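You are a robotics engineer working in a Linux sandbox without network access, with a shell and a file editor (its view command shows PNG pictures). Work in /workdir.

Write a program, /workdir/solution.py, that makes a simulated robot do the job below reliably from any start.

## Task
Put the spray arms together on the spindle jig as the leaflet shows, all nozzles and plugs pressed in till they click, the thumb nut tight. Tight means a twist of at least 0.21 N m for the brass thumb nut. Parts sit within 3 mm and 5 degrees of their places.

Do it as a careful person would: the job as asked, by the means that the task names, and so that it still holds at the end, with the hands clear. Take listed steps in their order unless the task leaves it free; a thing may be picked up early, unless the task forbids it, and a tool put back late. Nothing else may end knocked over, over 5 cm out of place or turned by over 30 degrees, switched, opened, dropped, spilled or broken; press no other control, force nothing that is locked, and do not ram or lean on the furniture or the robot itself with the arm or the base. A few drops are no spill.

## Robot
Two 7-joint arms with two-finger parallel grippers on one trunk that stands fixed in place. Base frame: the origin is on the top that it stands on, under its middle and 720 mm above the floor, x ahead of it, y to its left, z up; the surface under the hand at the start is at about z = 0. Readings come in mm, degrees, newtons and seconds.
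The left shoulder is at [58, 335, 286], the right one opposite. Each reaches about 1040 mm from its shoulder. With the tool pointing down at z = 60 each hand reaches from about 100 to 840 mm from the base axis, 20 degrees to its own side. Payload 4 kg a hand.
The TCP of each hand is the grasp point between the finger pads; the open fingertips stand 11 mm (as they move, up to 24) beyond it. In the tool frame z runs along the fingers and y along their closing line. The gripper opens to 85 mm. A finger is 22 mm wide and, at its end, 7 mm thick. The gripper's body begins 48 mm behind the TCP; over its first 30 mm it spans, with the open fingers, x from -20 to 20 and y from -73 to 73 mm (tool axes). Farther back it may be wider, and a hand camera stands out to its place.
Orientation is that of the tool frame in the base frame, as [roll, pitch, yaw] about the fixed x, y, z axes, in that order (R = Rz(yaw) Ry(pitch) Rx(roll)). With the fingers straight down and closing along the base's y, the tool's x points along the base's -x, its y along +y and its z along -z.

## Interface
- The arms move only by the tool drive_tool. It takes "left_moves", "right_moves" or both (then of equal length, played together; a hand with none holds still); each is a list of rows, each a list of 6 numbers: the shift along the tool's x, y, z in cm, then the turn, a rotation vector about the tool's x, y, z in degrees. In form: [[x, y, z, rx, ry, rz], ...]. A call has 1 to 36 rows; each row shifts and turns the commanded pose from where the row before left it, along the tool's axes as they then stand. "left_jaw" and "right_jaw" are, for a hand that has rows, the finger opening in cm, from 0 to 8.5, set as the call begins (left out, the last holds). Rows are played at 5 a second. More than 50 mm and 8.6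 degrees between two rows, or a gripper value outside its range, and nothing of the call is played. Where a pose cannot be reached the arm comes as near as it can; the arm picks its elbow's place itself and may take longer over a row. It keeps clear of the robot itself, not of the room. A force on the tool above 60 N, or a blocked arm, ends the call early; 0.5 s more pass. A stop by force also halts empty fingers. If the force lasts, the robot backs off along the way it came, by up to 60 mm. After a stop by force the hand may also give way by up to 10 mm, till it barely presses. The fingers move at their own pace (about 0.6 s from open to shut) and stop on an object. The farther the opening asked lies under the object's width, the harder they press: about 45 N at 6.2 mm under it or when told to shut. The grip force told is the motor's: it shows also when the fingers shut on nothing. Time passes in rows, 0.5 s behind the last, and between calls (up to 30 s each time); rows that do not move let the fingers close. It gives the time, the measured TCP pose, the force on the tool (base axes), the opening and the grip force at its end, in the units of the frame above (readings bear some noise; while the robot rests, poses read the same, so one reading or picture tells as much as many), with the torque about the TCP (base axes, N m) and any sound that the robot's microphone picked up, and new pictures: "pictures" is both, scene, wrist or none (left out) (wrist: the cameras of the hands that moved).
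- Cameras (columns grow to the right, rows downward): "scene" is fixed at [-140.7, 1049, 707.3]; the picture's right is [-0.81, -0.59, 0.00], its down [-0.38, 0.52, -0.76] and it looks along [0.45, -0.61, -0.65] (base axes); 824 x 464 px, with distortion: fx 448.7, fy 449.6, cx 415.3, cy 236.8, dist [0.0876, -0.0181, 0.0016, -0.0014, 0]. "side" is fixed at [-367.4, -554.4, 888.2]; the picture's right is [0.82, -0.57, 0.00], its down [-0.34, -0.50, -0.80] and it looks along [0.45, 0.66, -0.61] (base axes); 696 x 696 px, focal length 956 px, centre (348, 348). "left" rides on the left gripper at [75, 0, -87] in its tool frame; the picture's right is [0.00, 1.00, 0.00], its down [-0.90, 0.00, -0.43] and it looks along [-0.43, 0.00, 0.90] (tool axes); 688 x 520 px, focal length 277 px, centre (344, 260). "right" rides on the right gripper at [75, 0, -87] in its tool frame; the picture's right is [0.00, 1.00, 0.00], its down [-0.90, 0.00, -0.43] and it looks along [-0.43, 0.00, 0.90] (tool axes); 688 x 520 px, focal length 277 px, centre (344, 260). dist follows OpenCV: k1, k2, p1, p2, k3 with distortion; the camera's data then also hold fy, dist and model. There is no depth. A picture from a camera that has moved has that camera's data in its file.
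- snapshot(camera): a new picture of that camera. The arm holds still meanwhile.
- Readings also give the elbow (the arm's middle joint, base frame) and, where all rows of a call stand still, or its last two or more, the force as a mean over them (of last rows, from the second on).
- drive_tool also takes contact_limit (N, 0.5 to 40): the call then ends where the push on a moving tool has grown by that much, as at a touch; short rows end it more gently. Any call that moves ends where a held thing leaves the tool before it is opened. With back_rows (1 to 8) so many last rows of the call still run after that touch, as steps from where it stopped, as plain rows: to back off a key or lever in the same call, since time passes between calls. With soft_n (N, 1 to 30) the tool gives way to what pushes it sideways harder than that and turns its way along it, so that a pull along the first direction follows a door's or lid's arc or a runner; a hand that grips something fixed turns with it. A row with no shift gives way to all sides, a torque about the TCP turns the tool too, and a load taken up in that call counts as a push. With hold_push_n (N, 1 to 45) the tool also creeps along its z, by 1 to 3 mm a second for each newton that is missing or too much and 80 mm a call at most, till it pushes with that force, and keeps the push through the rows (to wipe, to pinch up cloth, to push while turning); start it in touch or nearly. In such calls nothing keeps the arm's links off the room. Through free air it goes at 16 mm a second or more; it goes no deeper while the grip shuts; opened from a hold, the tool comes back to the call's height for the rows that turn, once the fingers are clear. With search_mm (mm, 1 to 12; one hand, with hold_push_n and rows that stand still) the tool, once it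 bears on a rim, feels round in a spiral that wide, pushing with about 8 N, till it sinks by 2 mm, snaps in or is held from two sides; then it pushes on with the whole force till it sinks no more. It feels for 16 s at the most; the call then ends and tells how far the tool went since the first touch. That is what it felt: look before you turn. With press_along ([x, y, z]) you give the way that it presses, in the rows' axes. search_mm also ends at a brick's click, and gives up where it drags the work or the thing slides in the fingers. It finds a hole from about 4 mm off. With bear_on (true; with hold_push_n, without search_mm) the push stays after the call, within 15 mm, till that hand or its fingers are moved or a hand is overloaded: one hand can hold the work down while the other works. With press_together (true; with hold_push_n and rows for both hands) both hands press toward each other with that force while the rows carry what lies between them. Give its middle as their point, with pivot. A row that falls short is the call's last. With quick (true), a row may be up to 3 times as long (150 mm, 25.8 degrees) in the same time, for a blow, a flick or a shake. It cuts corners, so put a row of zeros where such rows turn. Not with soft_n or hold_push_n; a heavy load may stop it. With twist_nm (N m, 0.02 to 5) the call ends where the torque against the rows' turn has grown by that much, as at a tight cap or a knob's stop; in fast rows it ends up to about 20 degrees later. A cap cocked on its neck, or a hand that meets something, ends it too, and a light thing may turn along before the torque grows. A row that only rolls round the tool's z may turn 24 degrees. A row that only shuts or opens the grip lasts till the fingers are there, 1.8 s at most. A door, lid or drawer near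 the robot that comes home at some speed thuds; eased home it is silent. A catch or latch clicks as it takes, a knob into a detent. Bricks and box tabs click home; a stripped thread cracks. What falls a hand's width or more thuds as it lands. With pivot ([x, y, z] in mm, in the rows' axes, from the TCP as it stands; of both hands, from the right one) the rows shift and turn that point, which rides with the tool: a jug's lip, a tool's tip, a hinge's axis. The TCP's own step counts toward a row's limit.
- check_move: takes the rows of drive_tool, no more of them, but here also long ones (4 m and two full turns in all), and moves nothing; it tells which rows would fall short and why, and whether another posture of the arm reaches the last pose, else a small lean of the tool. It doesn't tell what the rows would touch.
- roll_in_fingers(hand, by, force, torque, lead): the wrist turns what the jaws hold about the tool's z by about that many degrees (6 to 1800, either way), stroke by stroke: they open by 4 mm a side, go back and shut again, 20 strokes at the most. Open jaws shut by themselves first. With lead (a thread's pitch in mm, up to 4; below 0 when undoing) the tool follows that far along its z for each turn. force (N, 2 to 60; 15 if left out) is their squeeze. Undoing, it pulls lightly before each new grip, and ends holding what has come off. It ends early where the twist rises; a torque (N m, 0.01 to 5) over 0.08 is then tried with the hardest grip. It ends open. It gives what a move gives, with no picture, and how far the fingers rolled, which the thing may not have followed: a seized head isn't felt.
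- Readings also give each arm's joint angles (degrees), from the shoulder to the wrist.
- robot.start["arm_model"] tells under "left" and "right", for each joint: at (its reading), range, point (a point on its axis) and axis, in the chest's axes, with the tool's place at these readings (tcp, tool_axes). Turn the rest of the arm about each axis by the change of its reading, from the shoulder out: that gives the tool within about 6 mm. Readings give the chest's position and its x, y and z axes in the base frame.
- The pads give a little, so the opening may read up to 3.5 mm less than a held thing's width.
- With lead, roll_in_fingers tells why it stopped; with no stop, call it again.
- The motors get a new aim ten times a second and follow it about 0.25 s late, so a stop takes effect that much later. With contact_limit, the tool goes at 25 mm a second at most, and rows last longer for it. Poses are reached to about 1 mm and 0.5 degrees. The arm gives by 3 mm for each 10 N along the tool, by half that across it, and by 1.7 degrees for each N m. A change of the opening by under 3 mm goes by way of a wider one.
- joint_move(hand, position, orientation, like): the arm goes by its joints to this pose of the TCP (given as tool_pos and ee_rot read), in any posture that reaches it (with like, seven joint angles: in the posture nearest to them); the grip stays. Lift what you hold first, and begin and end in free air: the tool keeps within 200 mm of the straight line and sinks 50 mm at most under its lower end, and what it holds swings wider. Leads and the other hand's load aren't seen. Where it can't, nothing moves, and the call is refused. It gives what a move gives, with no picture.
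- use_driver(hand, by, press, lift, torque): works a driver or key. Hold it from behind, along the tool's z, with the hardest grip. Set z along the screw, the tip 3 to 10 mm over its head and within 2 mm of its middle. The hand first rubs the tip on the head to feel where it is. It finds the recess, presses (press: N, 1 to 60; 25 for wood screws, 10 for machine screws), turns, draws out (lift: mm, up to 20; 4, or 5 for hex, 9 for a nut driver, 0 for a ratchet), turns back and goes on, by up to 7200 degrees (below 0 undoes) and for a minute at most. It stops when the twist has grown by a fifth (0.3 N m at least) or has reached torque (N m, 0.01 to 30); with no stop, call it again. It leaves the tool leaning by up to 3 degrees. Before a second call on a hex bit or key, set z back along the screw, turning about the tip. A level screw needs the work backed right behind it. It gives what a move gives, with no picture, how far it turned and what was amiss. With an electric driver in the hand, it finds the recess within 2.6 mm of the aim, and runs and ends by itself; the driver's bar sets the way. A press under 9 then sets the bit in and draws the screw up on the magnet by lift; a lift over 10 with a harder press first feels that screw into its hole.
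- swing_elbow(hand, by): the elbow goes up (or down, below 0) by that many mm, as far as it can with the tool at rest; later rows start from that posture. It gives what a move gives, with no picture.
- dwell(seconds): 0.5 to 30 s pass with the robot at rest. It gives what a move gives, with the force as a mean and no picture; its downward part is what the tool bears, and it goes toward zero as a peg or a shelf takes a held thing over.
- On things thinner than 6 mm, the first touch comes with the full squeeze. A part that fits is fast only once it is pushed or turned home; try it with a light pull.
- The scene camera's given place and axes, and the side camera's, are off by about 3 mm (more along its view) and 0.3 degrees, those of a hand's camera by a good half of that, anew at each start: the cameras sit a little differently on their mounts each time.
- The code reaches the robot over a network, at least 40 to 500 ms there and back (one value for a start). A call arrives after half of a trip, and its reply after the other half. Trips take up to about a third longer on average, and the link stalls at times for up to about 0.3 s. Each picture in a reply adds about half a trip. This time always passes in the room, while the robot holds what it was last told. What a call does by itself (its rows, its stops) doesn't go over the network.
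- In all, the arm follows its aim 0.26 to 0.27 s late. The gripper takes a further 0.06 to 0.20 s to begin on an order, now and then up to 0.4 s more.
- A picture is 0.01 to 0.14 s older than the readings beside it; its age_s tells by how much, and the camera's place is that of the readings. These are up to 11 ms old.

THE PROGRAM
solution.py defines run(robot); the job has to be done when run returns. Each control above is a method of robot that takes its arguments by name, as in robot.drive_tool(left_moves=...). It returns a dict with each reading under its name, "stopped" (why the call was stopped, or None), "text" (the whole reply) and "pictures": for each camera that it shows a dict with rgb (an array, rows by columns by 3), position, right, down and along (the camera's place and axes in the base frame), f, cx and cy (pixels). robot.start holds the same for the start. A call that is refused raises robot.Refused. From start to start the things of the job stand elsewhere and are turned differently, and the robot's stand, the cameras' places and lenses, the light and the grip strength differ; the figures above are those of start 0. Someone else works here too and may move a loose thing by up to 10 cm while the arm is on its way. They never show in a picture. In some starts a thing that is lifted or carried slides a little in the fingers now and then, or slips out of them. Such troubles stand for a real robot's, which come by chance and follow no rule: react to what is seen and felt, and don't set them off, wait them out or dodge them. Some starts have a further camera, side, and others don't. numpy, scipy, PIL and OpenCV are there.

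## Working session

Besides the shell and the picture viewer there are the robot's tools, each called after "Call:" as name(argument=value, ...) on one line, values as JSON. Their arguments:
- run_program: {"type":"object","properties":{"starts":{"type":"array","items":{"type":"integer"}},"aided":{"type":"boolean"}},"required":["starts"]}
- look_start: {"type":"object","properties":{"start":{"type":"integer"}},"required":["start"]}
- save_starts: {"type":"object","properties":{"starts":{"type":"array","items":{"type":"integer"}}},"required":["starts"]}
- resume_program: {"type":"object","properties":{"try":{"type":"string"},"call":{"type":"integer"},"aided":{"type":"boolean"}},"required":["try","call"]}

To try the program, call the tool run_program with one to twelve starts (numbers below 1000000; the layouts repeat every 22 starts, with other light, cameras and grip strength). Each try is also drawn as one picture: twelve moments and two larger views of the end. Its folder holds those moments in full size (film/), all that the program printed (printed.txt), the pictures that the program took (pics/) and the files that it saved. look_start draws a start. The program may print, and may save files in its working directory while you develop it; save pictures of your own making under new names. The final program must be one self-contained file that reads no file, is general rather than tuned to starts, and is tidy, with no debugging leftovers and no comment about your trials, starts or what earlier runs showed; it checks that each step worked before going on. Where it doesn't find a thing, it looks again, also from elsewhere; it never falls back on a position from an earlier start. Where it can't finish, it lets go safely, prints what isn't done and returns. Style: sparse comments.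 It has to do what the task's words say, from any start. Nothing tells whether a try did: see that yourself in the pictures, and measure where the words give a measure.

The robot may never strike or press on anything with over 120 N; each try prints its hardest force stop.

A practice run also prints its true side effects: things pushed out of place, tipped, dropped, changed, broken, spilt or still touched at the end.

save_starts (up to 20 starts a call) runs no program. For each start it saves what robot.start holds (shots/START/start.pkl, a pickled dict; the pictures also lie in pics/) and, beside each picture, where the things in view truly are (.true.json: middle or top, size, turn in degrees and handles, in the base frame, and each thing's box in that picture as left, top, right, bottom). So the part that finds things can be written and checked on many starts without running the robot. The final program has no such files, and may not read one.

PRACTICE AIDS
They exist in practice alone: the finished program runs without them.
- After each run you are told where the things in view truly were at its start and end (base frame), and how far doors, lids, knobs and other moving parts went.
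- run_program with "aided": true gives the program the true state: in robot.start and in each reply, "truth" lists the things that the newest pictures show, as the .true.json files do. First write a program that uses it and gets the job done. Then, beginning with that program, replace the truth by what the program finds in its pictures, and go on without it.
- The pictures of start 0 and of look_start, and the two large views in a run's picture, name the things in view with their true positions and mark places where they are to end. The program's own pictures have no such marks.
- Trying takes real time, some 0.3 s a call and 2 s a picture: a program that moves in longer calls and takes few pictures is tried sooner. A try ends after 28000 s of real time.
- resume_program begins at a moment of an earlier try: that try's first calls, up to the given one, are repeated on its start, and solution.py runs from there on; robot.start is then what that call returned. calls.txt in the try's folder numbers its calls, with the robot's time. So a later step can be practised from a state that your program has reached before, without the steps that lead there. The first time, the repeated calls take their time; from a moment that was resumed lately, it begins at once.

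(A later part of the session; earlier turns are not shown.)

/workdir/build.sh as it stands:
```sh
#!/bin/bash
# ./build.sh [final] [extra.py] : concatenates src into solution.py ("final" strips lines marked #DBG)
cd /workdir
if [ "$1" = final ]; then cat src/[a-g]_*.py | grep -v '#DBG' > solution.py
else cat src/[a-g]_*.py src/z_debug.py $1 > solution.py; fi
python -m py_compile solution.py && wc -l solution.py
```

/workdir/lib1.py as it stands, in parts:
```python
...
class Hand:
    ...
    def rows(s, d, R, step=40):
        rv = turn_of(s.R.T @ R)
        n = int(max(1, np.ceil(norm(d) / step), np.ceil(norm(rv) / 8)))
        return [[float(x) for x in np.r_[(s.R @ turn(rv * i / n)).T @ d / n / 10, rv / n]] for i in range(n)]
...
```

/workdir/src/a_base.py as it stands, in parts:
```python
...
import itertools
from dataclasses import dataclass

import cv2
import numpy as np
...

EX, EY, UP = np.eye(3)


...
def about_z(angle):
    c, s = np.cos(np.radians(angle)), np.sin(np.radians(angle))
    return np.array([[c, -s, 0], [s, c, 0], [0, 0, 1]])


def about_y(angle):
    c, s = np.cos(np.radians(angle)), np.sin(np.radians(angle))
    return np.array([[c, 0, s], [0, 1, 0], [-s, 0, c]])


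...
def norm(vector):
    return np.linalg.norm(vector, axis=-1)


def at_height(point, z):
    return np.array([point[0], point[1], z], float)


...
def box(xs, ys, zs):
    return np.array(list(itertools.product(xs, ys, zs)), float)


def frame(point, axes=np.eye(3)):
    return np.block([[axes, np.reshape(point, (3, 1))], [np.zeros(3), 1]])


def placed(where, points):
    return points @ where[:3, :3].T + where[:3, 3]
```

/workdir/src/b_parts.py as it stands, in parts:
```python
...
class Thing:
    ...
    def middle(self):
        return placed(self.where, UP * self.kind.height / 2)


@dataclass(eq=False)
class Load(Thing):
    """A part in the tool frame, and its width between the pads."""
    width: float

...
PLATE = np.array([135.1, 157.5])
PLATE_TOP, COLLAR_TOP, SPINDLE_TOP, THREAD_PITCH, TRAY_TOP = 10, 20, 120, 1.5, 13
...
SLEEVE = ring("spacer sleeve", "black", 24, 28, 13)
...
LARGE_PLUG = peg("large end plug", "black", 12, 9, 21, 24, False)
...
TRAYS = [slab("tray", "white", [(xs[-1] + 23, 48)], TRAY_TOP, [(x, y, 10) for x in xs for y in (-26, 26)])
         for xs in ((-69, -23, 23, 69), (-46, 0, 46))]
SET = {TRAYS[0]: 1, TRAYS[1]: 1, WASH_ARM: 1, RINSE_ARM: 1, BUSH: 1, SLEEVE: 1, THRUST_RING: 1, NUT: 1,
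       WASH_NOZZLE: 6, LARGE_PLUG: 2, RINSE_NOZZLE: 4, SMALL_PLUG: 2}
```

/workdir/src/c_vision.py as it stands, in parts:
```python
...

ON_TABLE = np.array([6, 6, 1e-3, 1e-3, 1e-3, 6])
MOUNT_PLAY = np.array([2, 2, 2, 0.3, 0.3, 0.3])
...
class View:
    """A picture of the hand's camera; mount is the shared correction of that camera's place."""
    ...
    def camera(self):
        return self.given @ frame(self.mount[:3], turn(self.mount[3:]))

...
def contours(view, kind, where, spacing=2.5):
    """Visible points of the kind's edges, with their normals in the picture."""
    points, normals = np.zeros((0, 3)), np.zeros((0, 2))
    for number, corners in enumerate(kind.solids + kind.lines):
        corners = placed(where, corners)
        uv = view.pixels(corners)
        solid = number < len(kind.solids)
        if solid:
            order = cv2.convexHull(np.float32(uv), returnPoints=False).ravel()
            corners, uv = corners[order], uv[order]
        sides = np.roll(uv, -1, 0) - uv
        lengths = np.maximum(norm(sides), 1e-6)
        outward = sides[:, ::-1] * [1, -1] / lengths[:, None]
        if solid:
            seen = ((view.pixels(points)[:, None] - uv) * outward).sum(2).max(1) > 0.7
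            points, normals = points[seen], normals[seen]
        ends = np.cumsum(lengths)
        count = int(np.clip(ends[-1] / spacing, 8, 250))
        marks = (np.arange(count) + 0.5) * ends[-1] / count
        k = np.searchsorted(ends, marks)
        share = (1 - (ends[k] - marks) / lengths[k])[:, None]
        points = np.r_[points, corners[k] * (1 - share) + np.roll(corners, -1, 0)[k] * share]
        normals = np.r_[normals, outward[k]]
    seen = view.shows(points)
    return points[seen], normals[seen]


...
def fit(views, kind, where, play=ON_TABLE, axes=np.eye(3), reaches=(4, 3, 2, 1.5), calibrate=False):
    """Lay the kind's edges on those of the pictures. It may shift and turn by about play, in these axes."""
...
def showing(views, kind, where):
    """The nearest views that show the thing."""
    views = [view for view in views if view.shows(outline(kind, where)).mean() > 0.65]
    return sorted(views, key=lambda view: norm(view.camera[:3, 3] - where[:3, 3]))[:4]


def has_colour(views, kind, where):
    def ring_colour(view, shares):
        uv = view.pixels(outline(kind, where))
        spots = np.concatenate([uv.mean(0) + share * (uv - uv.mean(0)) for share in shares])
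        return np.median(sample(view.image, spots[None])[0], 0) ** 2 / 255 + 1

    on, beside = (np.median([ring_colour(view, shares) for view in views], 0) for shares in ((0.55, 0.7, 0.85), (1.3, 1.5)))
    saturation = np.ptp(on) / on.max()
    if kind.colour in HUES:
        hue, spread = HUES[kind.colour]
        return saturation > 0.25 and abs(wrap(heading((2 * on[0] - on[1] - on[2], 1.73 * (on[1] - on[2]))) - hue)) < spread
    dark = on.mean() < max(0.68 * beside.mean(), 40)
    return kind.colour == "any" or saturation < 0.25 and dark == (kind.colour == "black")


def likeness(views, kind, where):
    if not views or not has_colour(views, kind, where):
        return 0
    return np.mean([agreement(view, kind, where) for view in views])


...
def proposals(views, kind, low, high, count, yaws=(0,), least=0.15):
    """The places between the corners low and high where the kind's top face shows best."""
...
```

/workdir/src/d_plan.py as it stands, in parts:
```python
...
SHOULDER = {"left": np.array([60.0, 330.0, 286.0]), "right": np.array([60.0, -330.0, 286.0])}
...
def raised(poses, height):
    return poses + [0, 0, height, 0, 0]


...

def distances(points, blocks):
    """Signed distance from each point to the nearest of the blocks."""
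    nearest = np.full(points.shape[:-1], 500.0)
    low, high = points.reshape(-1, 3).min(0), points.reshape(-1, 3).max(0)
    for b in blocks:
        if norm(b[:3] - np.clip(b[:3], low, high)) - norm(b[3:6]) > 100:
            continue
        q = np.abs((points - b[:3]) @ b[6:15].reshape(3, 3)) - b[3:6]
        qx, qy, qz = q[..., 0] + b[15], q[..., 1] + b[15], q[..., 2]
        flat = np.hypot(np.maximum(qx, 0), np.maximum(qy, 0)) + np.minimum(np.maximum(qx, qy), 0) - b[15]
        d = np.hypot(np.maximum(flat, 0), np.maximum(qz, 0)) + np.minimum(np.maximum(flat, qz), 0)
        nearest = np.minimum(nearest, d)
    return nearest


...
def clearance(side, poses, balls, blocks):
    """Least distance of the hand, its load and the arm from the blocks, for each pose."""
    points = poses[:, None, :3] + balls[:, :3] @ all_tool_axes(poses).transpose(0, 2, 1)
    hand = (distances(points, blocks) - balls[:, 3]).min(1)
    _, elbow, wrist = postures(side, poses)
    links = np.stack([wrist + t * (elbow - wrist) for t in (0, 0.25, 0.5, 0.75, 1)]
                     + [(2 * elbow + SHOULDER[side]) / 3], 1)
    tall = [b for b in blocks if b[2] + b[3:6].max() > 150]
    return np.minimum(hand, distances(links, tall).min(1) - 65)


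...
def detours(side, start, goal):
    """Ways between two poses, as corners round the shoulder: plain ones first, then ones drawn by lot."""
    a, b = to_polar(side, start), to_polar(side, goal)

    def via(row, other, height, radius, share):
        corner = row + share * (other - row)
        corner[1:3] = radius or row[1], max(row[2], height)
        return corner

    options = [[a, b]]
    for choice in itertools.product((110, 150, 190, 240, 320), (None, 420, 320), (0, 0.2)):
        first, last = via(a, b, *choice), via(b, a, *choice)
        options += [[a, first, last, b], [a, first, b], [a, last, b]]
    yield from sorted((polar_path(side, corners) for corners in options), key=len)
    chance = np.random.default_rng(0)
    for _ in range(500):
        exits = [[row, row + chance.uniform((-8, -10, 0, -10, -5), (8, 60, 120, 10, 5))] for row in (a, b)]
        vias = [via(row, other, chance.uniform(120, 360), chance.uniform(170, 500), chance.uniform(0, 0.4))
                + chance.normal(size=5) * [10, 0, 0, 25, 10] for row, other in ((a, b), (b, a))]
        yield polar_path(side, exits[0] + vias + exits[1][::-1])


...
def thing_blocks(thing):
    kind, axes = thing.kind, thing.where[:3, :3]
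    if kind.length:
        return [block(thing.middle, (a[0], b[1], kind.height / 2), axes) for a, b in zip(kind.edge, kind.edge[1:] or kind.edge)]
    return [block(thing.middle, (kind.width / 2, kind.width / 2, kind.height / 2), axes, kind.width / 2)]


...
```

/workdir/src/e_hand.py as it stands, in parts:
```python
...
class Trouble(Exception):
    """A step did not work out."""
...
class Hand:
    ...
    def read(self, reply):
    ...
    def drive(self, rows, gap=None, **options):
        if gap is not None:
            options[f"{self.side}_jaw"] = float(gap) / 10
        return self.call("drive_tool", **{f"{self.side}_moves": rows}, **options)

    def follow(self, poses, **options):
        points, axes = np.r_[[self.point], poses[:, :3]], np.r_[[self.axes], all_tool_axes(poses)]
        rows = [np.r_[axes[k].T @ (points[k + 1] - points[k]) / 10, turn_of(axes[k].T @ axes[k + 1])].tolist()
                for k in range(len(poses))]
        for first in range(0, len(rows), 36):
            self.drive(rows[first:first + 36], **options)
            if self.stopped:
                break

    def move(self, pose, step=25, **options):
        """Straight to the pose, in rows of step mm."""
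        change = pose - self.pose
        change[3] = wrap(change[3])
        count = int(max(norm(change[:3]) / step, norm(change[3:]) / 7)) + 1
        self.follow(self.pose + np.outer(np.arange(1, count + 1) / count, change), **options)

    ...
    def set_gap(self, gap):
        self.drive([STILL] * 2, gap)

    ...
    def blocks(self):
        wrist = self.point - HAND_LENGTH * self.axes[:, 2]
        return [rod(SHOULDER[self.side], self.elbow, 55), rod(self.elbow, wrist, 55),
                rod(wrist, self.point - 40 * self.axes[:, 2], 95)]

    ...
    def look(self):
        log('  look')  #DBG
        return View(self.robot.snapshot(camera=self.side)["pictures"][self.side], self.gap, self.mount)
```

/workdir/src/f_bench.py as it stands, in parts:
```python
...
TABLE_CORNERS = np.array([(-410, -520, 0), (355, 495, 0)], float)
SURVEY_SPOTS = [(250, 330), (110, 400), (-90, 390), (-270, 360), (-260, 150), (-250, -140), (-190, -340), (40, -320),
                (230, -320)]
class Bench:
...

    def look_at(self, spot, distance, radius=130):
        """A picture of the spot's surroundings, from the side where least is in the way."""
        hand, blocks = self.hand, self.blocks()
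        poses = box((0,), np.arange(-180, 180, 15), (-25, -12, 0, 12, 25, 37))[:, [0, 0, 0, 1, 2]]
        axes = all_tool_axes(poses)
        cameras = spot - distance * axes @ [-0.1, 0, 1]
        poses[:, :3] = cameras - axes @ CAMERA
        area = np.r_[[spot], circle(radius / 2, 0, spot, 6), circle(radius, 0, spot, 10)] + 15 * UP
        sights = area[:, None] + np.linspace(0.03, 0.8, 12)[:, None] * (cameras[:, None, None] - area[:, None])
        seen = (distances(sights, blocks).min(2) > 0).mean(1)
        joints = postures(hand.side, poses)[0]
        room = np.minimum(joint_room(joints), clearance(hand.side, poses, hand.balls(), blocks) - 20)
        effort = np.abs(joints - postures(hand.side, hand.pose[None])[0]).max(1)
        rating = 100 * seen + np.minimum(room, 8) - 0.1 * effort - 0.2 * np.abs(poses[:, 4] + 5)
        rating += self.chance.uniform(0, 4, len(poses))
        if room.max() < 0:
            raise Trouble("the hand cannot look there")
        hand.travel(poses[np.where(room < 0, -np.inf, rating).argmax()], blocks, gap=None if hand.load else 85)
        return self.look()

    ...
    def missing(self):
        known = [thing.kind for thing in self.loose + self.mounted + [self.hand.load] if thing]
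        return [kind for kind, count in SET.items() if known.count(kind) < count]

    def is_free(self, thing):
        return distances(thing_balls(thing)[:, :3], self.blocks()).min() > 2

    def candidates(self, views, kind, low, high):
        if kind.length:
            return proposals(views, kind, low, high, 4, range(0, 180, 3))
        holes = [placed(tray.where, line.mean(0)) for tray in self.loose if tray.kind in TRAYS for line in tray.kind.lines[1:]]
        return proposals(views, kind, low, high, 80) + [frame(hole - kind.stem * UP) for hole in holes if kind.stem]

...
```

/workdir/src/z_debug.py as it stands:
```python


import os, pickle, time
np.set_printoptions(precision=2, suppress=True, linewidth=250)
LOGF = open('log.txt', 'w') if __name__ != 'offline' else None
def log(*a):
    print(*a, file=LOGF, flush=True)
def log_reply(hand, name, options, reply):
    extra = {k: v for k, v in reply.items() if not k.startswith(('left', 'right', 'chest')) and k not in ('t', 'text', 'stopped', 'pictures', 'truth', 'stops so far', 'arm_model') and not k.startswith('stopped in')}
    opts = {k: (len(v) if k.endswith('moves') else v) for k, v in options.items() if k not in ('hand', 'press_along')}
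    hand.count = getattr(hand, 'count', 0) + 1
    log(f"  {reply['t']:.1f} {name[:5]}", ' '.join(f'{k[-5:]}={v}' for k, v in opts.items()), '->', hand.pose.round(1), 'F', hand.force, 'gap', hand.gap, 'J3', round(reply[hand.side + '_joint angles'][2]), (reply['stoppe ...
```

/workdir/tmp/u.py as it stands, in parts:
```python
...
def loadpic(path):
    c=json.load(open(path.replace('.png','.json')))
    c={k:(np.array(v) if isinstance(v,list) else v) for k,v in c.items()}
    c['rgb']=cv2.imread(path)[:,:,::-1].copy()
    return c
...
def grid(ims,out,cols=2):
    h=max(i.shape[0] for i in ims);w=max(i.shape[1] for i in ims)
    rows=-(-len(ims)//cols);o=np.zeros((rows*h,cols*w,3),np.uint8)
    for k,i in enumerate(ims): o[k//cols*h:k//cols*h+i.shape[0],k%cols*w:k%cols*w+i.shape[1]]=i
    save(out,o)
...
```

View /workdir/runs/018_start30/film.png

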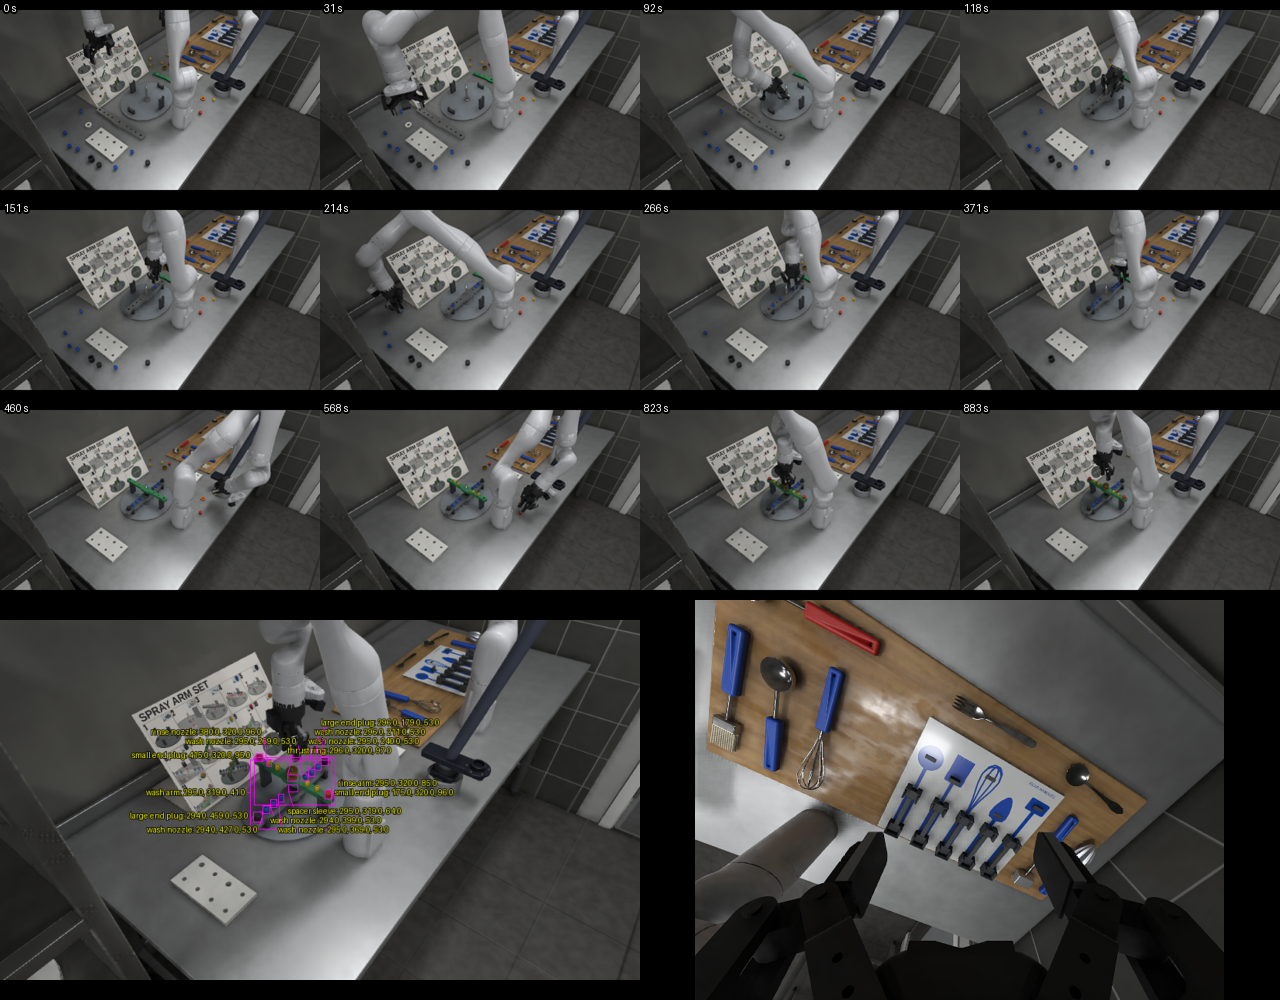

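```bash
cd /workdir && echo PLUG; grep -n -A16 '^put large' runs/018_start30/log.txt | sed -n '1,22p' | cut -c1-330; echo NUT; tail -22 runs/018_start30/log.txt | cut -c1-260; echo; echo S34; grep -n -B24 -m1 TROUBLE runs/018_start34/log.txt | cut -c1-220; ls -l --time-style=full-iso runs/018_start30/film.png runs/018_start34/film.png
```

```text
PLUG
252:put large end plug [294.5  459.76  41.  ] room 7.0 [294.51 459.01  76.   270.25  -0.  ]
253-  312.0 drive moves=8 -> [293.9 458.  100.  -89.8  -0. ] F [ 0.1  0.7 -0.5] gap 20.5 J3 14  
254-  look
255-   load large end plug [-1.09 -0.05  1.13] -13.4 [0.49 0.71]
256-  314.5 drive moves=3 -> [294.6 458.4  90.  -89.8  -0.1] F [-0.3 -0.3 -0.1] gap 20.5 J3 13  
257-  316.7 drive moves=9 limit=3 -> [294.7 458.6  82.6 -89.8  -0. ] F [ 0.2  0.6 -1.3] gap 20.5 J3 12 stopped in row 8 (left hand): touch 
258-  325.5 drive moves=4 ush_n=20 ch_mm=5 -> [293.1 460.2  79.  -90.    1.1] F [ 0.2 -0.2 -0.7] gap 20.5 J3 9 stopped in row 4 (left hand): it sank and bears again, or is held from two sides {'the left tool went since the first touch': [-2.0, 1.4, -2.5]}
259-TROUBLE a large end plug did not click in
260-  326.4 drive moves=1 -> [292.5 459.3  93.8 -90.    1.1] F [ 1.6 -3.6 -2. ] gap 20.5 J3 12  
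261:put large end plug [294.5  459.76  41.  ] room 7.0 [294.51 459.01  76.   270.25  -0.  ]
262-  327.4 drive moves=1 -> [294.5 458.3  98.8 -90.1   0.2] F [-1.5 -2.3 -5.8] gap 20.5 J3 14  
263-  look
264-   load large end plug [-0.62 -0.1   0.97] -3.1 [0.59 0.63]
265-  328.9 drive moves=2 -> [294.8 459.   91.9 -89.6   0.2] F [ 0.3 -3.5 -1.3] gap 20.5 J3 13  
266-  331.9 drive moves=10 limit=3 -> [295.4 459.8  78.7 -89.7   0.1] F [-0.3 -3.  -1.5] gap 20.5 J3 11 stopped in row 10 (left hand): touch 
267-  338.7 drive moves=4 ush_n=20 ch_mm=5 -> [295.9 458.6  75.7 -91.8  -2. ] F [-0.5  0.4  1. ] gap 20.5 J3 14 stopped in row 4 (left hand): it sank and bears again, or is held from two sides {'the left tool went since the first touch': [0.4, -1.1, -2.4], 'heard': 'snap'}
268-   seated [ 1.46  0.81 -0.25]
269-  340.2 drive moves=2 t_jaw=3.0 -> [296.  458.5  75.6 -91.8  -2. ] F [ 0.5  0.  -0.4] gap 30.0 J3 14  
270-  341.6 drive moves=3 -> [294.8 459.  110.2 -91.8  -2.1] F [-0.1  0.2 -0.7] gap 30.0 J3 17  
271-  look
272-   inspect large end plug [ 1.01 -0.26 -2.32] 0.6
273-   arm [-0.    0.04] -0.35 0.45
NUT
  667.5 drive moves=9 -> [ 295.2  319.9  160.2 -209.8    0.1] F [-0.2  0.5 -0.6] gap 31.1 J3 11  
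  look
   load thumb nut [-2.91  0.56  2.68] 1.5 [0.35 0.72]
  669.0 drive moves=2 -> [ 296.1  318.7  151.9 -209.8    0.1] F [ 0.2 -0.5 -1.2] gap 31.1 J3 11  
  670.5 drive moves=3 limit=5 -> [ 295.8  319.2  146.3 -210.1   -0. ] F [ 0.  -0.8  0.1] gap 31.1 J3 11 stopped in row 3 (left hand): touch 
  677.5 drive moves=4 ush_n=9 ch_mm=4 -> [ 295.2  319.9  138.6 -210.6   -0.7] F [-0.3 -0.9  0.5] gap 31.1 J3 11 stopped in row 4 (left hand): it sank and bears again, or is held from two sides {'the left tool went since the first touch': [-0.2, 0.2, -0.1]}
  678.4 drive moves=1 limit=5 -> [ 295.2  319.8  138.6 -210.2   -0.4] F [-1.  -0.4  3. ] gap 31.1 J3 11  
  679.6 drive moves=2 limit=4 -> [ 295.3  319.8  138.6 -209.9   -0.3] F [ 0.2 -1.   0.7] gap 31.1 J3 11 stopped in row 2 (left hand): touch 
   seated [-0.29  0.27 -0.  ]
  681.1 drive moves=2 t_jaw=4.1 -> [ 295.4  319.8  138.6 -209.9    0.2] F [-0.5  0.3 -0.7] gap 41.1 J3 11  
  682.5 drive moves=3 -> [ 294.8  319.9  174.4 -210.     0.1] F [-0.3 -0.3 -0.5] gap 41.1 J3 10  
  look
   inspect thumb nut [-0.69  0.08  0.56] 0.59
  686.4 drive moves=14 t_jaw=4.4 -> [ 295.   319.6  168.1 -102.2    0.3] F [ 0.1 -0.8  0.2] gap 44.4 J3 14  
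  687.7 drive moves=3 -> [ 295.3  320.2  150.7 -102.3   -0.1] F [0.6 0.2 0.4] gap 44.4 J3 13  
  689.2 drive moves=4 limit=5 -> [ 295.5  319.8  138.7 -102.9   -0.1] F [ 0.1 -0.3  0.5] gap 44.4 J3 13  
  728.0 roll_ by=540 force=20 orque=0.3 lead=1.5 -> [295.2 319.9 136.1  77.5   0.2] F [ 0.  -0.4  0.3] gap 48.3 J3 -44  {'fingers rolled': 540.0, 'strokes': 4}
  776.1 roll_ by=540 force=20 orque=0.3 lead=1.5 -> [295.  319.8 133.3  77.4   0.7] F [0.5 0.3 0.6] gap 47.8 J3 -74  {'fingers rolled': 540.0, 'strokes': 5}
  823.2 roll_ by=540 force=20 orque=0.3 lead=1.5 -> [294.9 319.6 129.9  77.4   1.4] F [-0.1 -0.2 -0.9] gap 47.8 J3 -72  {'fingers rolled': 540.0, 'strokes': 5}
  869.9 roll_ by=540 force=20 orque=0.3 lead=1.5 -> [294.9 319.8 127.7  77.6   1.3] F [-0.8  0.   0.7] gap 46.7 J3 -68  {'fingers rolled': 540.0, 'strokes': 5}
  882.0 roll_ by=540 force=20 orque=0.3 lead=1.5 -> [294.8 319.6 127.7  72.7   1.5] F [-0.1 -0.5 -0.1] gap 46.7 J3 -69 the twist at the wrist rose to the torque asked for {'fingers rolled': 1.0, 'strokes': 2}
  883.4 drive moves=3 -> [295.1 319.2 188.1  72.7   1.5] F [ 0.2 -0.9 -1. ] gap 46.7 J3 -90  

S34
184-  203.2 drive moves=2 -> [ 346.4  420.7   92.2 -239.4   -0.1] F [-0.3  0.5  0.1] gap 16.1 J3 -18  
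185-  205.5 drive moves=10 limit=3 -> [ 345.7  420.    83.6 -239.4   -0.1] F [-0.1 -1.5  0.1] gap 16.1 J3 -17 stopped in row 9 (left hand): touch 
186-  211.7 drive moves=4 ush_n=20 ch_mm=5 -> [ 345.7  419.6   76.5 -239.6    0.8] F [-0.2 -0.4  1.5] gap 16.1 J3 -15 stopped in row 4 (left hand): it sank and bears again, or is held from two sides {'the left tool went 
187-   seated [-0.29  0.85 -0.27]
188-  212.9 drive moves=2 t_jaw=2.5 -> [ 345.7  419.6   76.4 -239.6    0.8] F [-0.6  0.1  0.7] gap 24.7 J3 -15  
189-  214.2 drive moves=3 -> [ 346.4  418.7  111.8 -239.6    0.8] F [0.5 0.7 0.1] gap 24.8 J3 -19  
190-  look
191-   inspect wash nozzle [0.06 0.39 0.05] 0.87
192-   arm [-0.1   0.02] -0.1 0.6
193-plan wash nozzle [345.41 807.5    0.  ] room 7.0 [345.41 807.5   35.22 119.98  -0.  ] offset [ 0.    0.   35.22]
194-  217.7 drive moves=10 t_jaw=2.7 -> [ 346.7  808.9   78.7 -239.9   -0.1] F [-0.2 -0.2 -0.3] gap 26.8 J3 -17  
195-  look
196-   beside large end plug [-0.11  0.09] [0.17 0.81]
197-   beside large end plug [-0.4  -0.57] [0.16 0.87]
198-   confirm wash nozzle [-0.02 -0.06] [0.91]
199-  219.7 drive moves=2 -> [ 343.4  807.9   61.5 -239.9   -0.1] F [-0.5  0.5 -1.4] gap 26.8 J3 -16  
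200-  221.3 drive moves=5 limit=5 -> [ 345.9  806.    39.  -240.4   -0. ] F [0.1 0.7 1. ] gap 26.8 J3 -16  
201-  222.3 drive moves=2 limit=5 -> [ 344.9  807.2   34.7 -239.9    0.3] F [-0.3  0.4 -0.3] gap 26.8 J3 -15  
202-  223.5 drive moves=2 t_jaw=0.4 -> [ 344.8  807.2   34.8 -239.9    0.3] F [-0.2 -0.3  0.2] gap 3.9 J3 -15  
203-  224.7 drive moves=2 t_jaw=2.7 -> [ 344.8  807.2   34.8 -239.9    0.3] F [ 0.2  1.2 -0.7] gap 27.0 J3 -15  
204-  225.7 drive moves=2 -> [ 346.2  805.8   82.1 -239.9   -0. ] F [ 0.5 -0.7 -0.7] gap 27.0 J3 -17  
205-  227.3 drive moves=4 t_jaw=8.5 -> [ 322.3  848.5  221.2 -239.9   -0.1] F [-0.2  0.5 -0.1] gap 85.0 J3 -18  
206-  look
207-found wash nozzle [288.1 819.4   0. ] 0.55
208:TROUBLE the wash nozzle could not be gripped
-rw-r--r-- 1 agent agent 1328597 1970-01-01 00:00:00.000000000 +0000 runs/018_start30/film.png
-rw-r--r-- 1 agent agent 1306831 1970-01-01 00:00:00.000000000 +0000 runs/018_start34/film.png
```

```bash
cd /workdir && ls runs/018_start34/pics/*left.png | tail -16 | xargs -n1 basename | tr '\n' ' '; grep -n -A22 -m1 TROUBLE runs/018_start34/log.txt | cut -c1-160; cd tmp; python - <<'E'
from u import *
import glob
fs=sorted(glob.glob('/workdir/runs/018_start34/pics/*left.png'))[-11:-7]
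grid([np.ascontiguousarray(loadpic(f)['rgb'][100:400,150:540]) for f in fs],'a.png',2)
im=cv2.imread('a.png');cv2.imwrite('a.png',cv2.resize((255*(im/255.)**.7).astype(np.uint8),None,fx=1.4,fy=1.4))
print(fs)
E
```

```text
110_left.png 118_left.png 125_left.png 128_left.png 135_left.png 143_left.png 145_left.png 154_left.png 156_left.png 165_left.png 167_left.png 175_left.png 178_left.png 186_left.png 188_left.png 197_left.png 208:TROUBLE the wash nozzle could not be gripped
209-plan wash nozzle [288.14 819.39   0.  ] room 7.0 [288.14 819.39  35.22 129.89  -0.  ] offset [ 0.    0.   35.22]
210-  229.0 drive moves=4 t_jaw=2.7 -> [ 289.6  820.2   80.4 -230.2    0. ] F [ 0.2 -0.3  0.5] gap 27.6 J3 -14  
211-  look
212-   confirm wash nozzle [ 0.03 -1.14] [0.4]
213-  230.2 drive moves=2 -> [ 288.3  818.7   60.9 -230.3   -0. ] F [-0.4  0.1 -0.1] gap 27.6 J3 -14  
214-  231.8 drive moves=5 limit=5 -> [ 288.2  816.8   41.  -230.3   -0. ] F [0.5 0.1 0.5] gap 27.6 J3 -14  
215-  232.9 drive moves=2 limit=5 -> [ 288.2  818.2   34.9 -229.8   -0. ] F [-0.2  0.2  0.1] gap 27.6 J3 -13  
216-  234.3 drive moves=2 t_jaw=0.4 -> [ 288.4  820.2   39.3 -229.7    0.3] F [0.1 0.6 7.4] gap 0.5 J3 -13  
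217-  236.1 drive moves=2 t_jaw=2.7 -> [ 288.5  820.2   39.1 -229.7    0.3] F [-0.3 -0.7 -0.9] gap 26.5 J3 -13  
218-  237.1 drive moves=2 -> [ 287.3  816.6   76.3 -230.3   -0.1] F [0.4 0.1 0.2] gap 26.5 J3 -14  
219-  238.6 drive moves=4 t_jaw=8.5 -> [ 248.7  840.8  223.4 -209.9   -0.1] F [-0.3 -0.4  0.3] gap 85.3 J3 -11  
220-  look
221-found wash nozzle [288.9 820.8   0. ] 0.53
222-TROUBLE the wash nozzle could not be gripped
223-plan wash nozzle [288.95 820.76   0.  ] room 7.0 [288.95 820.76  35.22 120.08  -0.  ] offset [ 0.    0.   35.22]
224-  240.4 drive moves=4 t_jaw=2.7 -> [ 290.4  822.5   79.2 -240.    -0.4] F [-0.9  0.2  0. ] gap 27.0 J3 -17  
225-  look
226-   confirm wash nozzle [ 0.63 -1.66] [0.48]
227-  241.6 drive moves=2 -> [ 289.5  818.2   62.4 -239.9    0. ] F [-0.6 -0.2  1. ] gap 27.0 J3 -16  
228-  243.2 drive moves=5 limit=5 -> [ 288.9  817.1   40.3 -239.9    0.1] F [-0.7  0.6  0.4] gap 27.0 J3 -15  
229-  244.2 drive moves=2 limit=5 -> [ 290.3  820.7   34.5 -239.9    0.1] F [ 0.5 -0.1  0.1] gap 27.0 J3 -15  
230-  245.8 drive moves=2 t_jaw=0.4 -> [ 290.1  822.1   39.3 -239.8    0.2] F [ 0.2 -0.1  5.5] gap 0.0 J3 -16  
['/workdir/runs/018_start34/pics/143_left.png', '/workdir/runs/018_start34/pics/145_left.png', '/workdir/runs/018_start34/pics/154_left.png', '/workdir/runs/018_start34/pics/156_left.png']
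```

View /workdir/tmp/a.png

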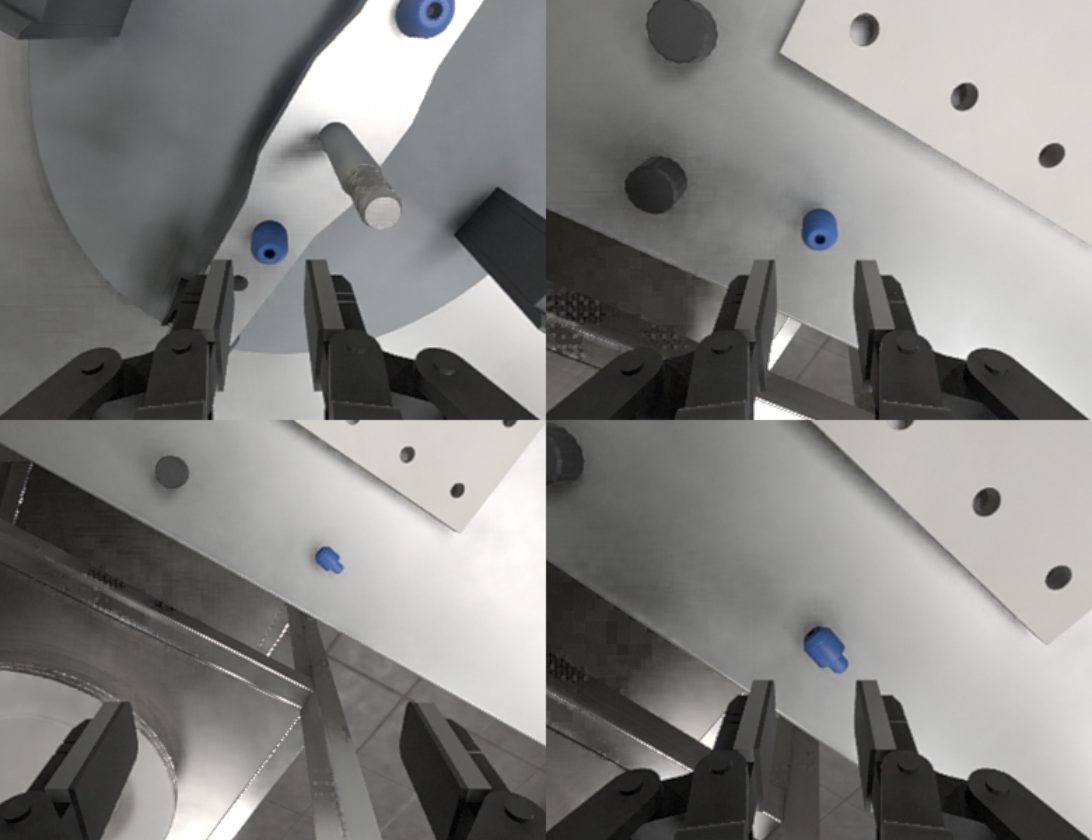

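```bash
cd /workdir && sed -n '143,151p' runs/018_start34/calls.txt | cut -c1-150; cat > exp9.py <<'E'
def run(robot):
    hand = Hand(robot, 'left')
    pose = np.array([345.39, 807.44, 35.22, 119.98, 0])
    hand.look()
    hand.move(raised(pose, 26), step=10); hand.look()
    hand.move(raised(pose, 5), step=5, contact_limit=5); hand.look()
    hand.move(pose, step=3, contact_limit=5); hand.look()
    hand.set_gap(4); hand.look()
    hand.move(raised(pose, 45), step=12); hand.look()
E
./build.sh exp9.py
```

```text
143 243.2 s drive_tool
144 244.2 s drive_tool
145 245.8 s drive_tool
146 247.7 s drive_tool
147 248.7 s drive_tool
148 250.1 s drive_tool
149 250.2 s snapshot
150 252.1 s drive_tool
151 252.2 s snapshot
1111 solution.py
```

```bash
cd /workdir && grep -n -E ' 21[78]\.[0-9] s' runs/018_start34/calls.txt
```

```text
120:120 217.7 s drive_tool
121:121 217.8 s snapshot
```

Call:
resume_program(try="018_start34", call=120)

```text
start 34: the program ran to its end; ended at 226 s after 11 calls; force stops 0; side effects: none; picture: runs/019_start34/film.png
truly, at the start (base frame, mm): wash arm middle [339.0, 608.0, 9.0], turned -4.0 degrees; rinse arm middle [319.0, 169.0, 8.0], turned 3.0 degrees; bearing bush middle [593.0, 630.0, 6.0], turned -12.0 degrees; spacer sleeve middle [540.0, 640.0, 14.0], turned -55.0 degrees; thrust ring middle [582.0, 30.0, 5.0], turned -39.0 degrees; wash nozzle middle [231.0, 808.0, 12.0], turned 106.0 degrees; wash nozzle middle [345.0, 807.0, 12.0], turned -73.0 degrees; wash nozzle middle [67.0, 677.0, 12.0], turned 132.0 degrees; large end plug middle [414.0, 823.0, 12.0], turned -16.0 degrees; wash nozzle middle [126.0, 679.0, 12.0], turned -135.0 degrees; wash nozzle middle [622.0, 728.0, 12.0], turned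 114.0 degrees; wash nozzle middle [123.0, 453.0, 12.0], turned 115.0 degrees; large end plug middle [426.0, 764.0, 12.0], turned -22.0 degrees; rinse nozzle middle [420.0, 113.0, 12.0], turned 88.0 degrees; small end plug middle [491.0, 75.0, 12.0], turned -26.0 degrees; small end plug middle [168.0, 66.0, 12.0], turned 135.0 degrees
truly, at the end (base frame, mm): wash arm middle [345.0, 371.0, 41.0], turned 90.0 degrees; rinse arm middle [319.0, 169.0, 8.0], turned 3.0 degrees; spacer sleeve middle [540.0, 640.0, 14.0], turned -55.0 degrees; thrust ring middle [582.0, 30.0, 5.0], turned -39.0 degrees; wash nozzle middle [345.0, 421.0, 53.0], turned 96.0 degrees; wash nozzle middle [282.0, 820.0, 8.0], turned -101.0 degrees; wash nozzle middle [345.0, 292.0, 53.0], turned 61.0 degrees; large end plug middle [414.0, 823.0, 12.0], turned -16.0 degrees; wash nozzle middle [345.0, 263.0, 53.0], turned -146.0 degrees; wash nozzle middle [345.0, 321.0, 53.0], turned 35.0 degrees; large end plug middle [426.0, 764.0, 12.0], turned -22.0 degrees; rinse nozzle middle [420.0, 113.0, 12.0], turned 88.0 degrees; small end plug middle [491.0, 75.0, 12.0], turned -26.0 degrees; small end plug middle [168.0, 66.0, 12.0], turned 135.0 degrees; rinse nozzle middle [293.0, -9.0, 16.0], turned 0.0 degrees; rinse nozzle middle [219.0, 114.0, 12.0], turned 95.0 degrees
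```

```bash
cd /workdir/tmp && cat ../runs/019_start34/log.txt | cut -c1-120; python - <<'E'
from u import *
import glob
fs=sorted(glob.glob('/workdir/runs/019_start34/pics/*left.png'))[-6:]
grid([np.ascontiguousarray(loadpic(f)['rgb'][160:420,200:540]) for f in fs],'a.png',3)
im=cv2.imread('a.png');cv2.imwrite('a.png',(255*(im/255.)**.7).astype(np.uint8))
E
```

```text
  look
  219.7 drive moves=2 -> [ 343.5  807.6   61.  -239.9   -0.1] F [ 1.4 -0.3 -0.3] gap 26.9 J3 -16  
  look
  221.4 drive moves=5 limit=5 -> [ 345.5  807.1   39.5 -240.3   -0.1] F [-0.4 -0.6 -0.3] gap 26.9 J3 -16  
  look
  222.6 drive moves=2 limit=5 -> [ 345.4  807.    34.8 -240.3   -0.1] F [ 1.4 -0.5  0.3] gap 26.9 J3 -16  
  look
  224.2 drive moves=2 t_jaw=0.4 -> [ 345.   807.3   34.7 -239.9    0.2] F [-0.1  0.2  0. ] gap 4.1 J3 -16  
  look
  225.7 drive moves=4 -> [ 345.9  806.5   80.9 -239.9    0.2] F [ 0.7  0.4 -0.7] gap 4.1 J3 -17  
  look
```

View /workdir/tmp/a.png

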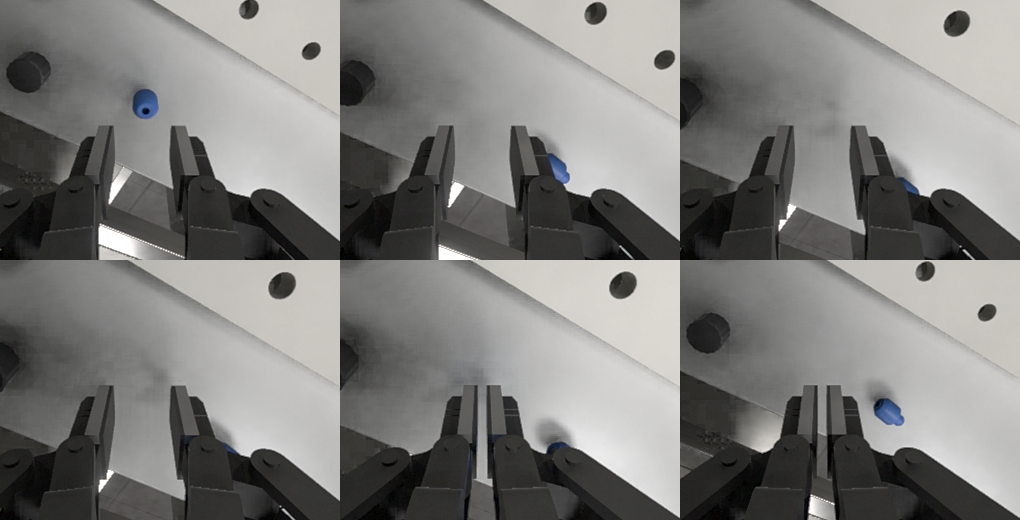

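```bash
cd /workdir
grep -h -A1 'limit=3' runs/018_start3[05]/log.txt | grep -v '^--' | awk '{ if ($0 ~ /limit=3/) {match($0,/\[[^]]*\]/); split(substr($0,RSTART+1,RLENGTH-2),a," "); z=a[3]} else {match($0,/\[[^]]*\]/); split(substr($0,RSTART+1,RLENGTH-2),a," "); printf "%.1f%s ", z-a[3], ($0 ~ /snap/)?"":"!"} }'; echo
python - <<'E'
p='src/c_vision.py'
s=open(p).read()
s=s.replace('''    for number, corners in enumerate(kind.solids + kind.lines):
''','''    eye = placed(np.linalg.inv(where), view.camera[:3, 3])[2]
    for number, corners in enumerate(kind.solids[::1 if eye > kind.stem else -1] + kind.lines * int(eye > kind.height)):
''')
s=s.replace("ON_TABLE = np.array([6, 6, 1e-3, 1e-3, 1e-3, 6])","ON_TABLE = np.array([6, 6, 1e-3, 1e-3, 1e-3, 15])")
open(p,'w').write(s)

p='src/b_parts.py'
s=open(p).read()
s=s.replace('''        return placed(self.where, UP * self.kind.height / 2)
''','''        return placed(self.where, UP * self.kind.height / 2)

    @property
    def stance(self):
        """1 upright, 0 lying, -1 on its head."""
        return round(self.where[2, 2])
''',1)
open(p,'w').write(s)

p='src/f_bench.py'
s=open(p).read()
s=s.replace("def look_at(self, spot, distance, radius=130):","def look_at(self, spot, distance, radius=130, unlike=()):")
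s=s.replace('''        rating += self.chance.uniform(0, 4, len(poses))
''','''        rating += self.chance.uniform(0, 4, len(poses))
        for view in unlike:
            rating += 0.15 * np.minimum(norm((cameras - view.camera[:3, 3])[:, :2]), 150)
''')
a=s.index('    def candidates')
s=s[:a]+'''    def floor(self, point):
        trays = [b for tray in self.loose if tray.kind in TRAYS for b in thing_blocks(tray)]
        if distances(at_height(point, 6), trays) < 0:
            return TRAY_TOP
        return PLATE_TOP * (norm(placed(np.linalg.inv(self.jig), point)[:2] / PLATE) < 1)

    def stances(self, view, kind, where):
        """The ways in which a small part could stand or lie on the same line of sight; upright comes first."""
        head = UP * (kind.stem + kind.height) / 2
        eye, spot = view.camera[:3, 3], placed(where, head)
        ways = [(np.eye(3), head[2])] + [(about_y(180), kind.height - head[2])] * bool(kind.stem)
        ways += [(about_z(yaw) @ about_y(90), kind.width / 2) for yaw in range(0, 360, 30)]
        for axes, height in ways:
            yield frame(spot + (eye - spot) * (self.floor(spot) + height - spot[2]) / (eye - spot)[2] - axes @ head, axes)

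    def measure(self, views, kind, where, reach=3):
        near = showing(views, kind, where)
        where = fit(near, kind, where, reaches=(reach, 3, 2, 1.5))
        return likeness(near, kind, where), Thing(kind, where)

    def reconsider(self, views, score, thing):
        """Try the other stances on a part that does not match well as it is."""
        near, options = showing(views, thing.kind, thing.where), [(score, thing)]
        if near and score < 0.75 and not thing.kind.length:
            others = [self.measure(near, thing.kind, where, 4) for where in self.stances(near[0], thing.kind, thing.where)]
            options += [(value - 0.04 * (other.stance < 1), other) for value, other in others]
        return max(options, key=first)

    def candidates(self, views, kind, low, high):
        if kind.length:
            return proposals(views, kind, low, high, 4, range(0, 180, 3))
        places = [next(self.stances(near[0], kind, where)) for where in proposals(views, kind, low, high, 80)
                  if (near := showing(views, kind, where))]
        holes = [placed(tray.where, line.mean(0)) for tray in self.loose if tray.kind in TRAYS for line in tray.kind.lines[1:]]
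        return places + [frame(hole - kind.stem * UP) for hole in holes if kind.stem]

    def recognise(self, views, low, high):
        """Add the missing things that the views show between these corners, the long ones first."""
        for long in (True, False):
            found = []
            for kind in [kind for kind in self.missing() if bool(kind.length) == long]:
                options = [self.measure(views, kind, where) for where in self.candidates(views, kind, low, high)
                           if self.is_free(Thing(kind, where)) and has_colour(showing(views, kind, where), kind, where)]
                options = sorted(options, key=first, reverse=True)[:SET[kind] + 4]
                found += [self.reconsider(views, *option) for option in options if option[0] > 0.2]
            for score, thing in sorted(found, key=first, reverse=True):
                if score > (0.3 if long else 0.45) and thing.kind in self.missing() and self.is_free(thing):
                    self.loose.append(thing)
                    log('found', thing.kind.name, thing.where[:3, 3].round(1), round(score, 2), thing.stance)  #DBG
                elif score > 0.28 and self.is_free(thing): log('   spare', thing.kind.name, thing.where[:3, 3].round(1), round(score, 2), thing.stance)  #DBG

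    def survey(self, views=()):
        views = list(views) + [self.look_at(placed(self.jig, np.array([x, y, 0.0])), 370) for x, y in SURVEY_SPOTS]
        self.loose = []
        self.recognise(views, *placed(self.jig, TABLE_CORNERS)[:, :2])

    def search_near(self, spot):
        spot = at_height(spot, 0)
        views = [self.look_at(spot, 320)]
        for distance in (280, 340):
            views.append(self.look_at(spot, distance, unlike=views))
            self.recognise(views, spot[:2] - 170, spot[:2] + 170)
            if set(self.missing()) <= set(TRAYS):
                break

    def confirm(self, target):
        """Measure a part from close by, and see that it and its neighbours are where they were."""
        views, gone = [self.look()], []
        for thing in self.loose:
            near = norm(thing.middle - target.middle) < 90 and not thing.kind.length
            if thing is target or near and showing(views, thing.kind, thing.where):
                where = fit(views, thing.kind, thing.where, reaches=(5, 3, 2, 1.5))
                score = likeness(views, thing.kind, where)
                rivals = [self.reconsider(views, score, Thing(thing.kind, where))]
                rivals += [self.measure(views, kind, where) for kind in (SLEEVE, LARGE_PLUG) if thing.kind.colour == "black"]
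                log('   confirm' if thing is target else '   beside', thing.kind.name, (where - thing.where)[:2, 3], np.array([score] + [r[0] for r in rivals]))  #DBG
                if score < max(0.3, max(map(first, rivals)) - 0.1):
                    gone.append(thing)
                elif thing is target:
                    thing.where = where
        self.loose = [thing for thing in self.loose if thing not in gone]
        if gone:
            self.search_near(gone[0].middle)
            raise Trouble(f"the {gone[0].kind.name} was not where it had been seen")

    def free_spots(self, near):
        """Open places on the table, the nearest first."""
        spots = placed(self.jig, box(np.arange(-300, 280, 20), np.arange(-360, 420, 20), (12,)))
        room = distances(spots, [b for b in self.blocks() if block_top(b) > 1])
        rating = np.minimum(room, 55) + 0.5 * np.minimum(norm((spots - SHOULDER["left"])[:, :2]), 250) - 0.05 * norm(spots - near)
        return spots[np.argsort(-rating)[:40:8]] * [1, 1, 0]
'''
open(p,'w').write(s)

p='src/c_vision.py'
s=open(p).read()
s=s.replace('''    on, beside = (np.median''','''    if not views:
        return False
    on, beside = (np.median''')
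s=s.replace("    if not views or not has_colour(views, kind, where):","    if not has_colour(views, kind, where):")
open(p,'w').write(s)
p='src/a_base.py'
s=open(p).read()
s=s.replace("from dataclasses import dataclass\n","from dataclasses import dataclass\nfrom operator import itemgetter\n").replace("EX, EY, UP = np.eye(3)\n","UP = np.array([0.0, 0.0, 1.0])\nfirst = itemgetter(0)\n")
open(p,'w').write(s)
p='src/d_plan.py'
s=open(p).read()
s=s.replace('''def distances(points''','''def block_top(b):
    return b[2] + np.abs(b[12:15]) @ b[3:6]


def distances(points''')
s=s.replace("tall = [b for b in blocks if b[2] + b[3:6].max() > 150]","tall = [b for b in blocks if block_top(b) > 150]")
s=s.replace('''        first, last = via(a, b, *choice), via(b, a, *choice)
        options += [[a, first, last, b], [a, first, b], [a, last, b]]''','''        early, late = via(a, b, *choice), via(b, a, *choice)
        options += [[a, early, late, b], [a, early, b], [a, late, b]]''')
open(p,'w').write(s)
p='src/e_hand.py'
s=open(p).read()
s=s.replace("for first in range(0, len(rows), 36):\n            self.drive(rows[first:first + 36]","for start in range(0, len(rows), 36):\n            self.drive(rows[start:start + 36]")
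s=s.replace('''        return View(self.robot.snapshot(camera=self.side)["pictures"][self.side], self.gap, self.mount)''','''        reply = self.robot.snapshot(camera=self.side)
        self.truth = reply.get('truth')  #DBG
        return View(reply["pictures"][self.side], self.gap, self.mount)''')
open(p,'w').write(s)
E
grep -n 'EX\b\|EY\b' src/*.py; cat shots/0/pics/000_left.true.json | head -c 700
```

```text
6.8 7.0 6.3 7.2 6.5 7.4 3.6! 3.0 3.7! 2.7 8.2 6.5 6.8 6.4 7.2 6.8 7.1 6.7 7.2 7.4 7.2 7.0 7.0 5.5! 2.9 6.1 6.3 6.9 6.3 6.6 5.7 
{"time_s": 0.0, "things": [{"name": "wash arm", "centre": [205.0, 538.0, 9.0], "size": [312.0, 44.0, 18.0], "yaw": 4.0, "tilt": 0, "foot_top_z": [0.0, 18.0], "box": [252, 0, 302, 133]}, {"name": "rinse arm", "centre": [298.0, 86.0, 8.0], "size": [268.0, 36.0, 15.0], "yaw": -8.0, "tilt": 0, "foot_top_z": [0.0, 15.0]}, {"name": "bearing bush", "centre": [541.0, 581.0, 6.0], "size": [32.0, 32.0, 12.0], "yaw": -140.0, "tilt": 0, "foot_top_z": [0.0, 12.0], "box": [311, 244, 331, 265]}, {"name": "spacer sleeve", "centre": [609.0, 636.0, 14.0], "size": [24.0, 24.0, 28.0], "yaw": -97.0, "tilt": 0, "foot_top_z": [0.0, 28.0], "box": [347, 283, 362, 303]}, {"name": "thrust ring", "centre": [385.0, 10.0
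```

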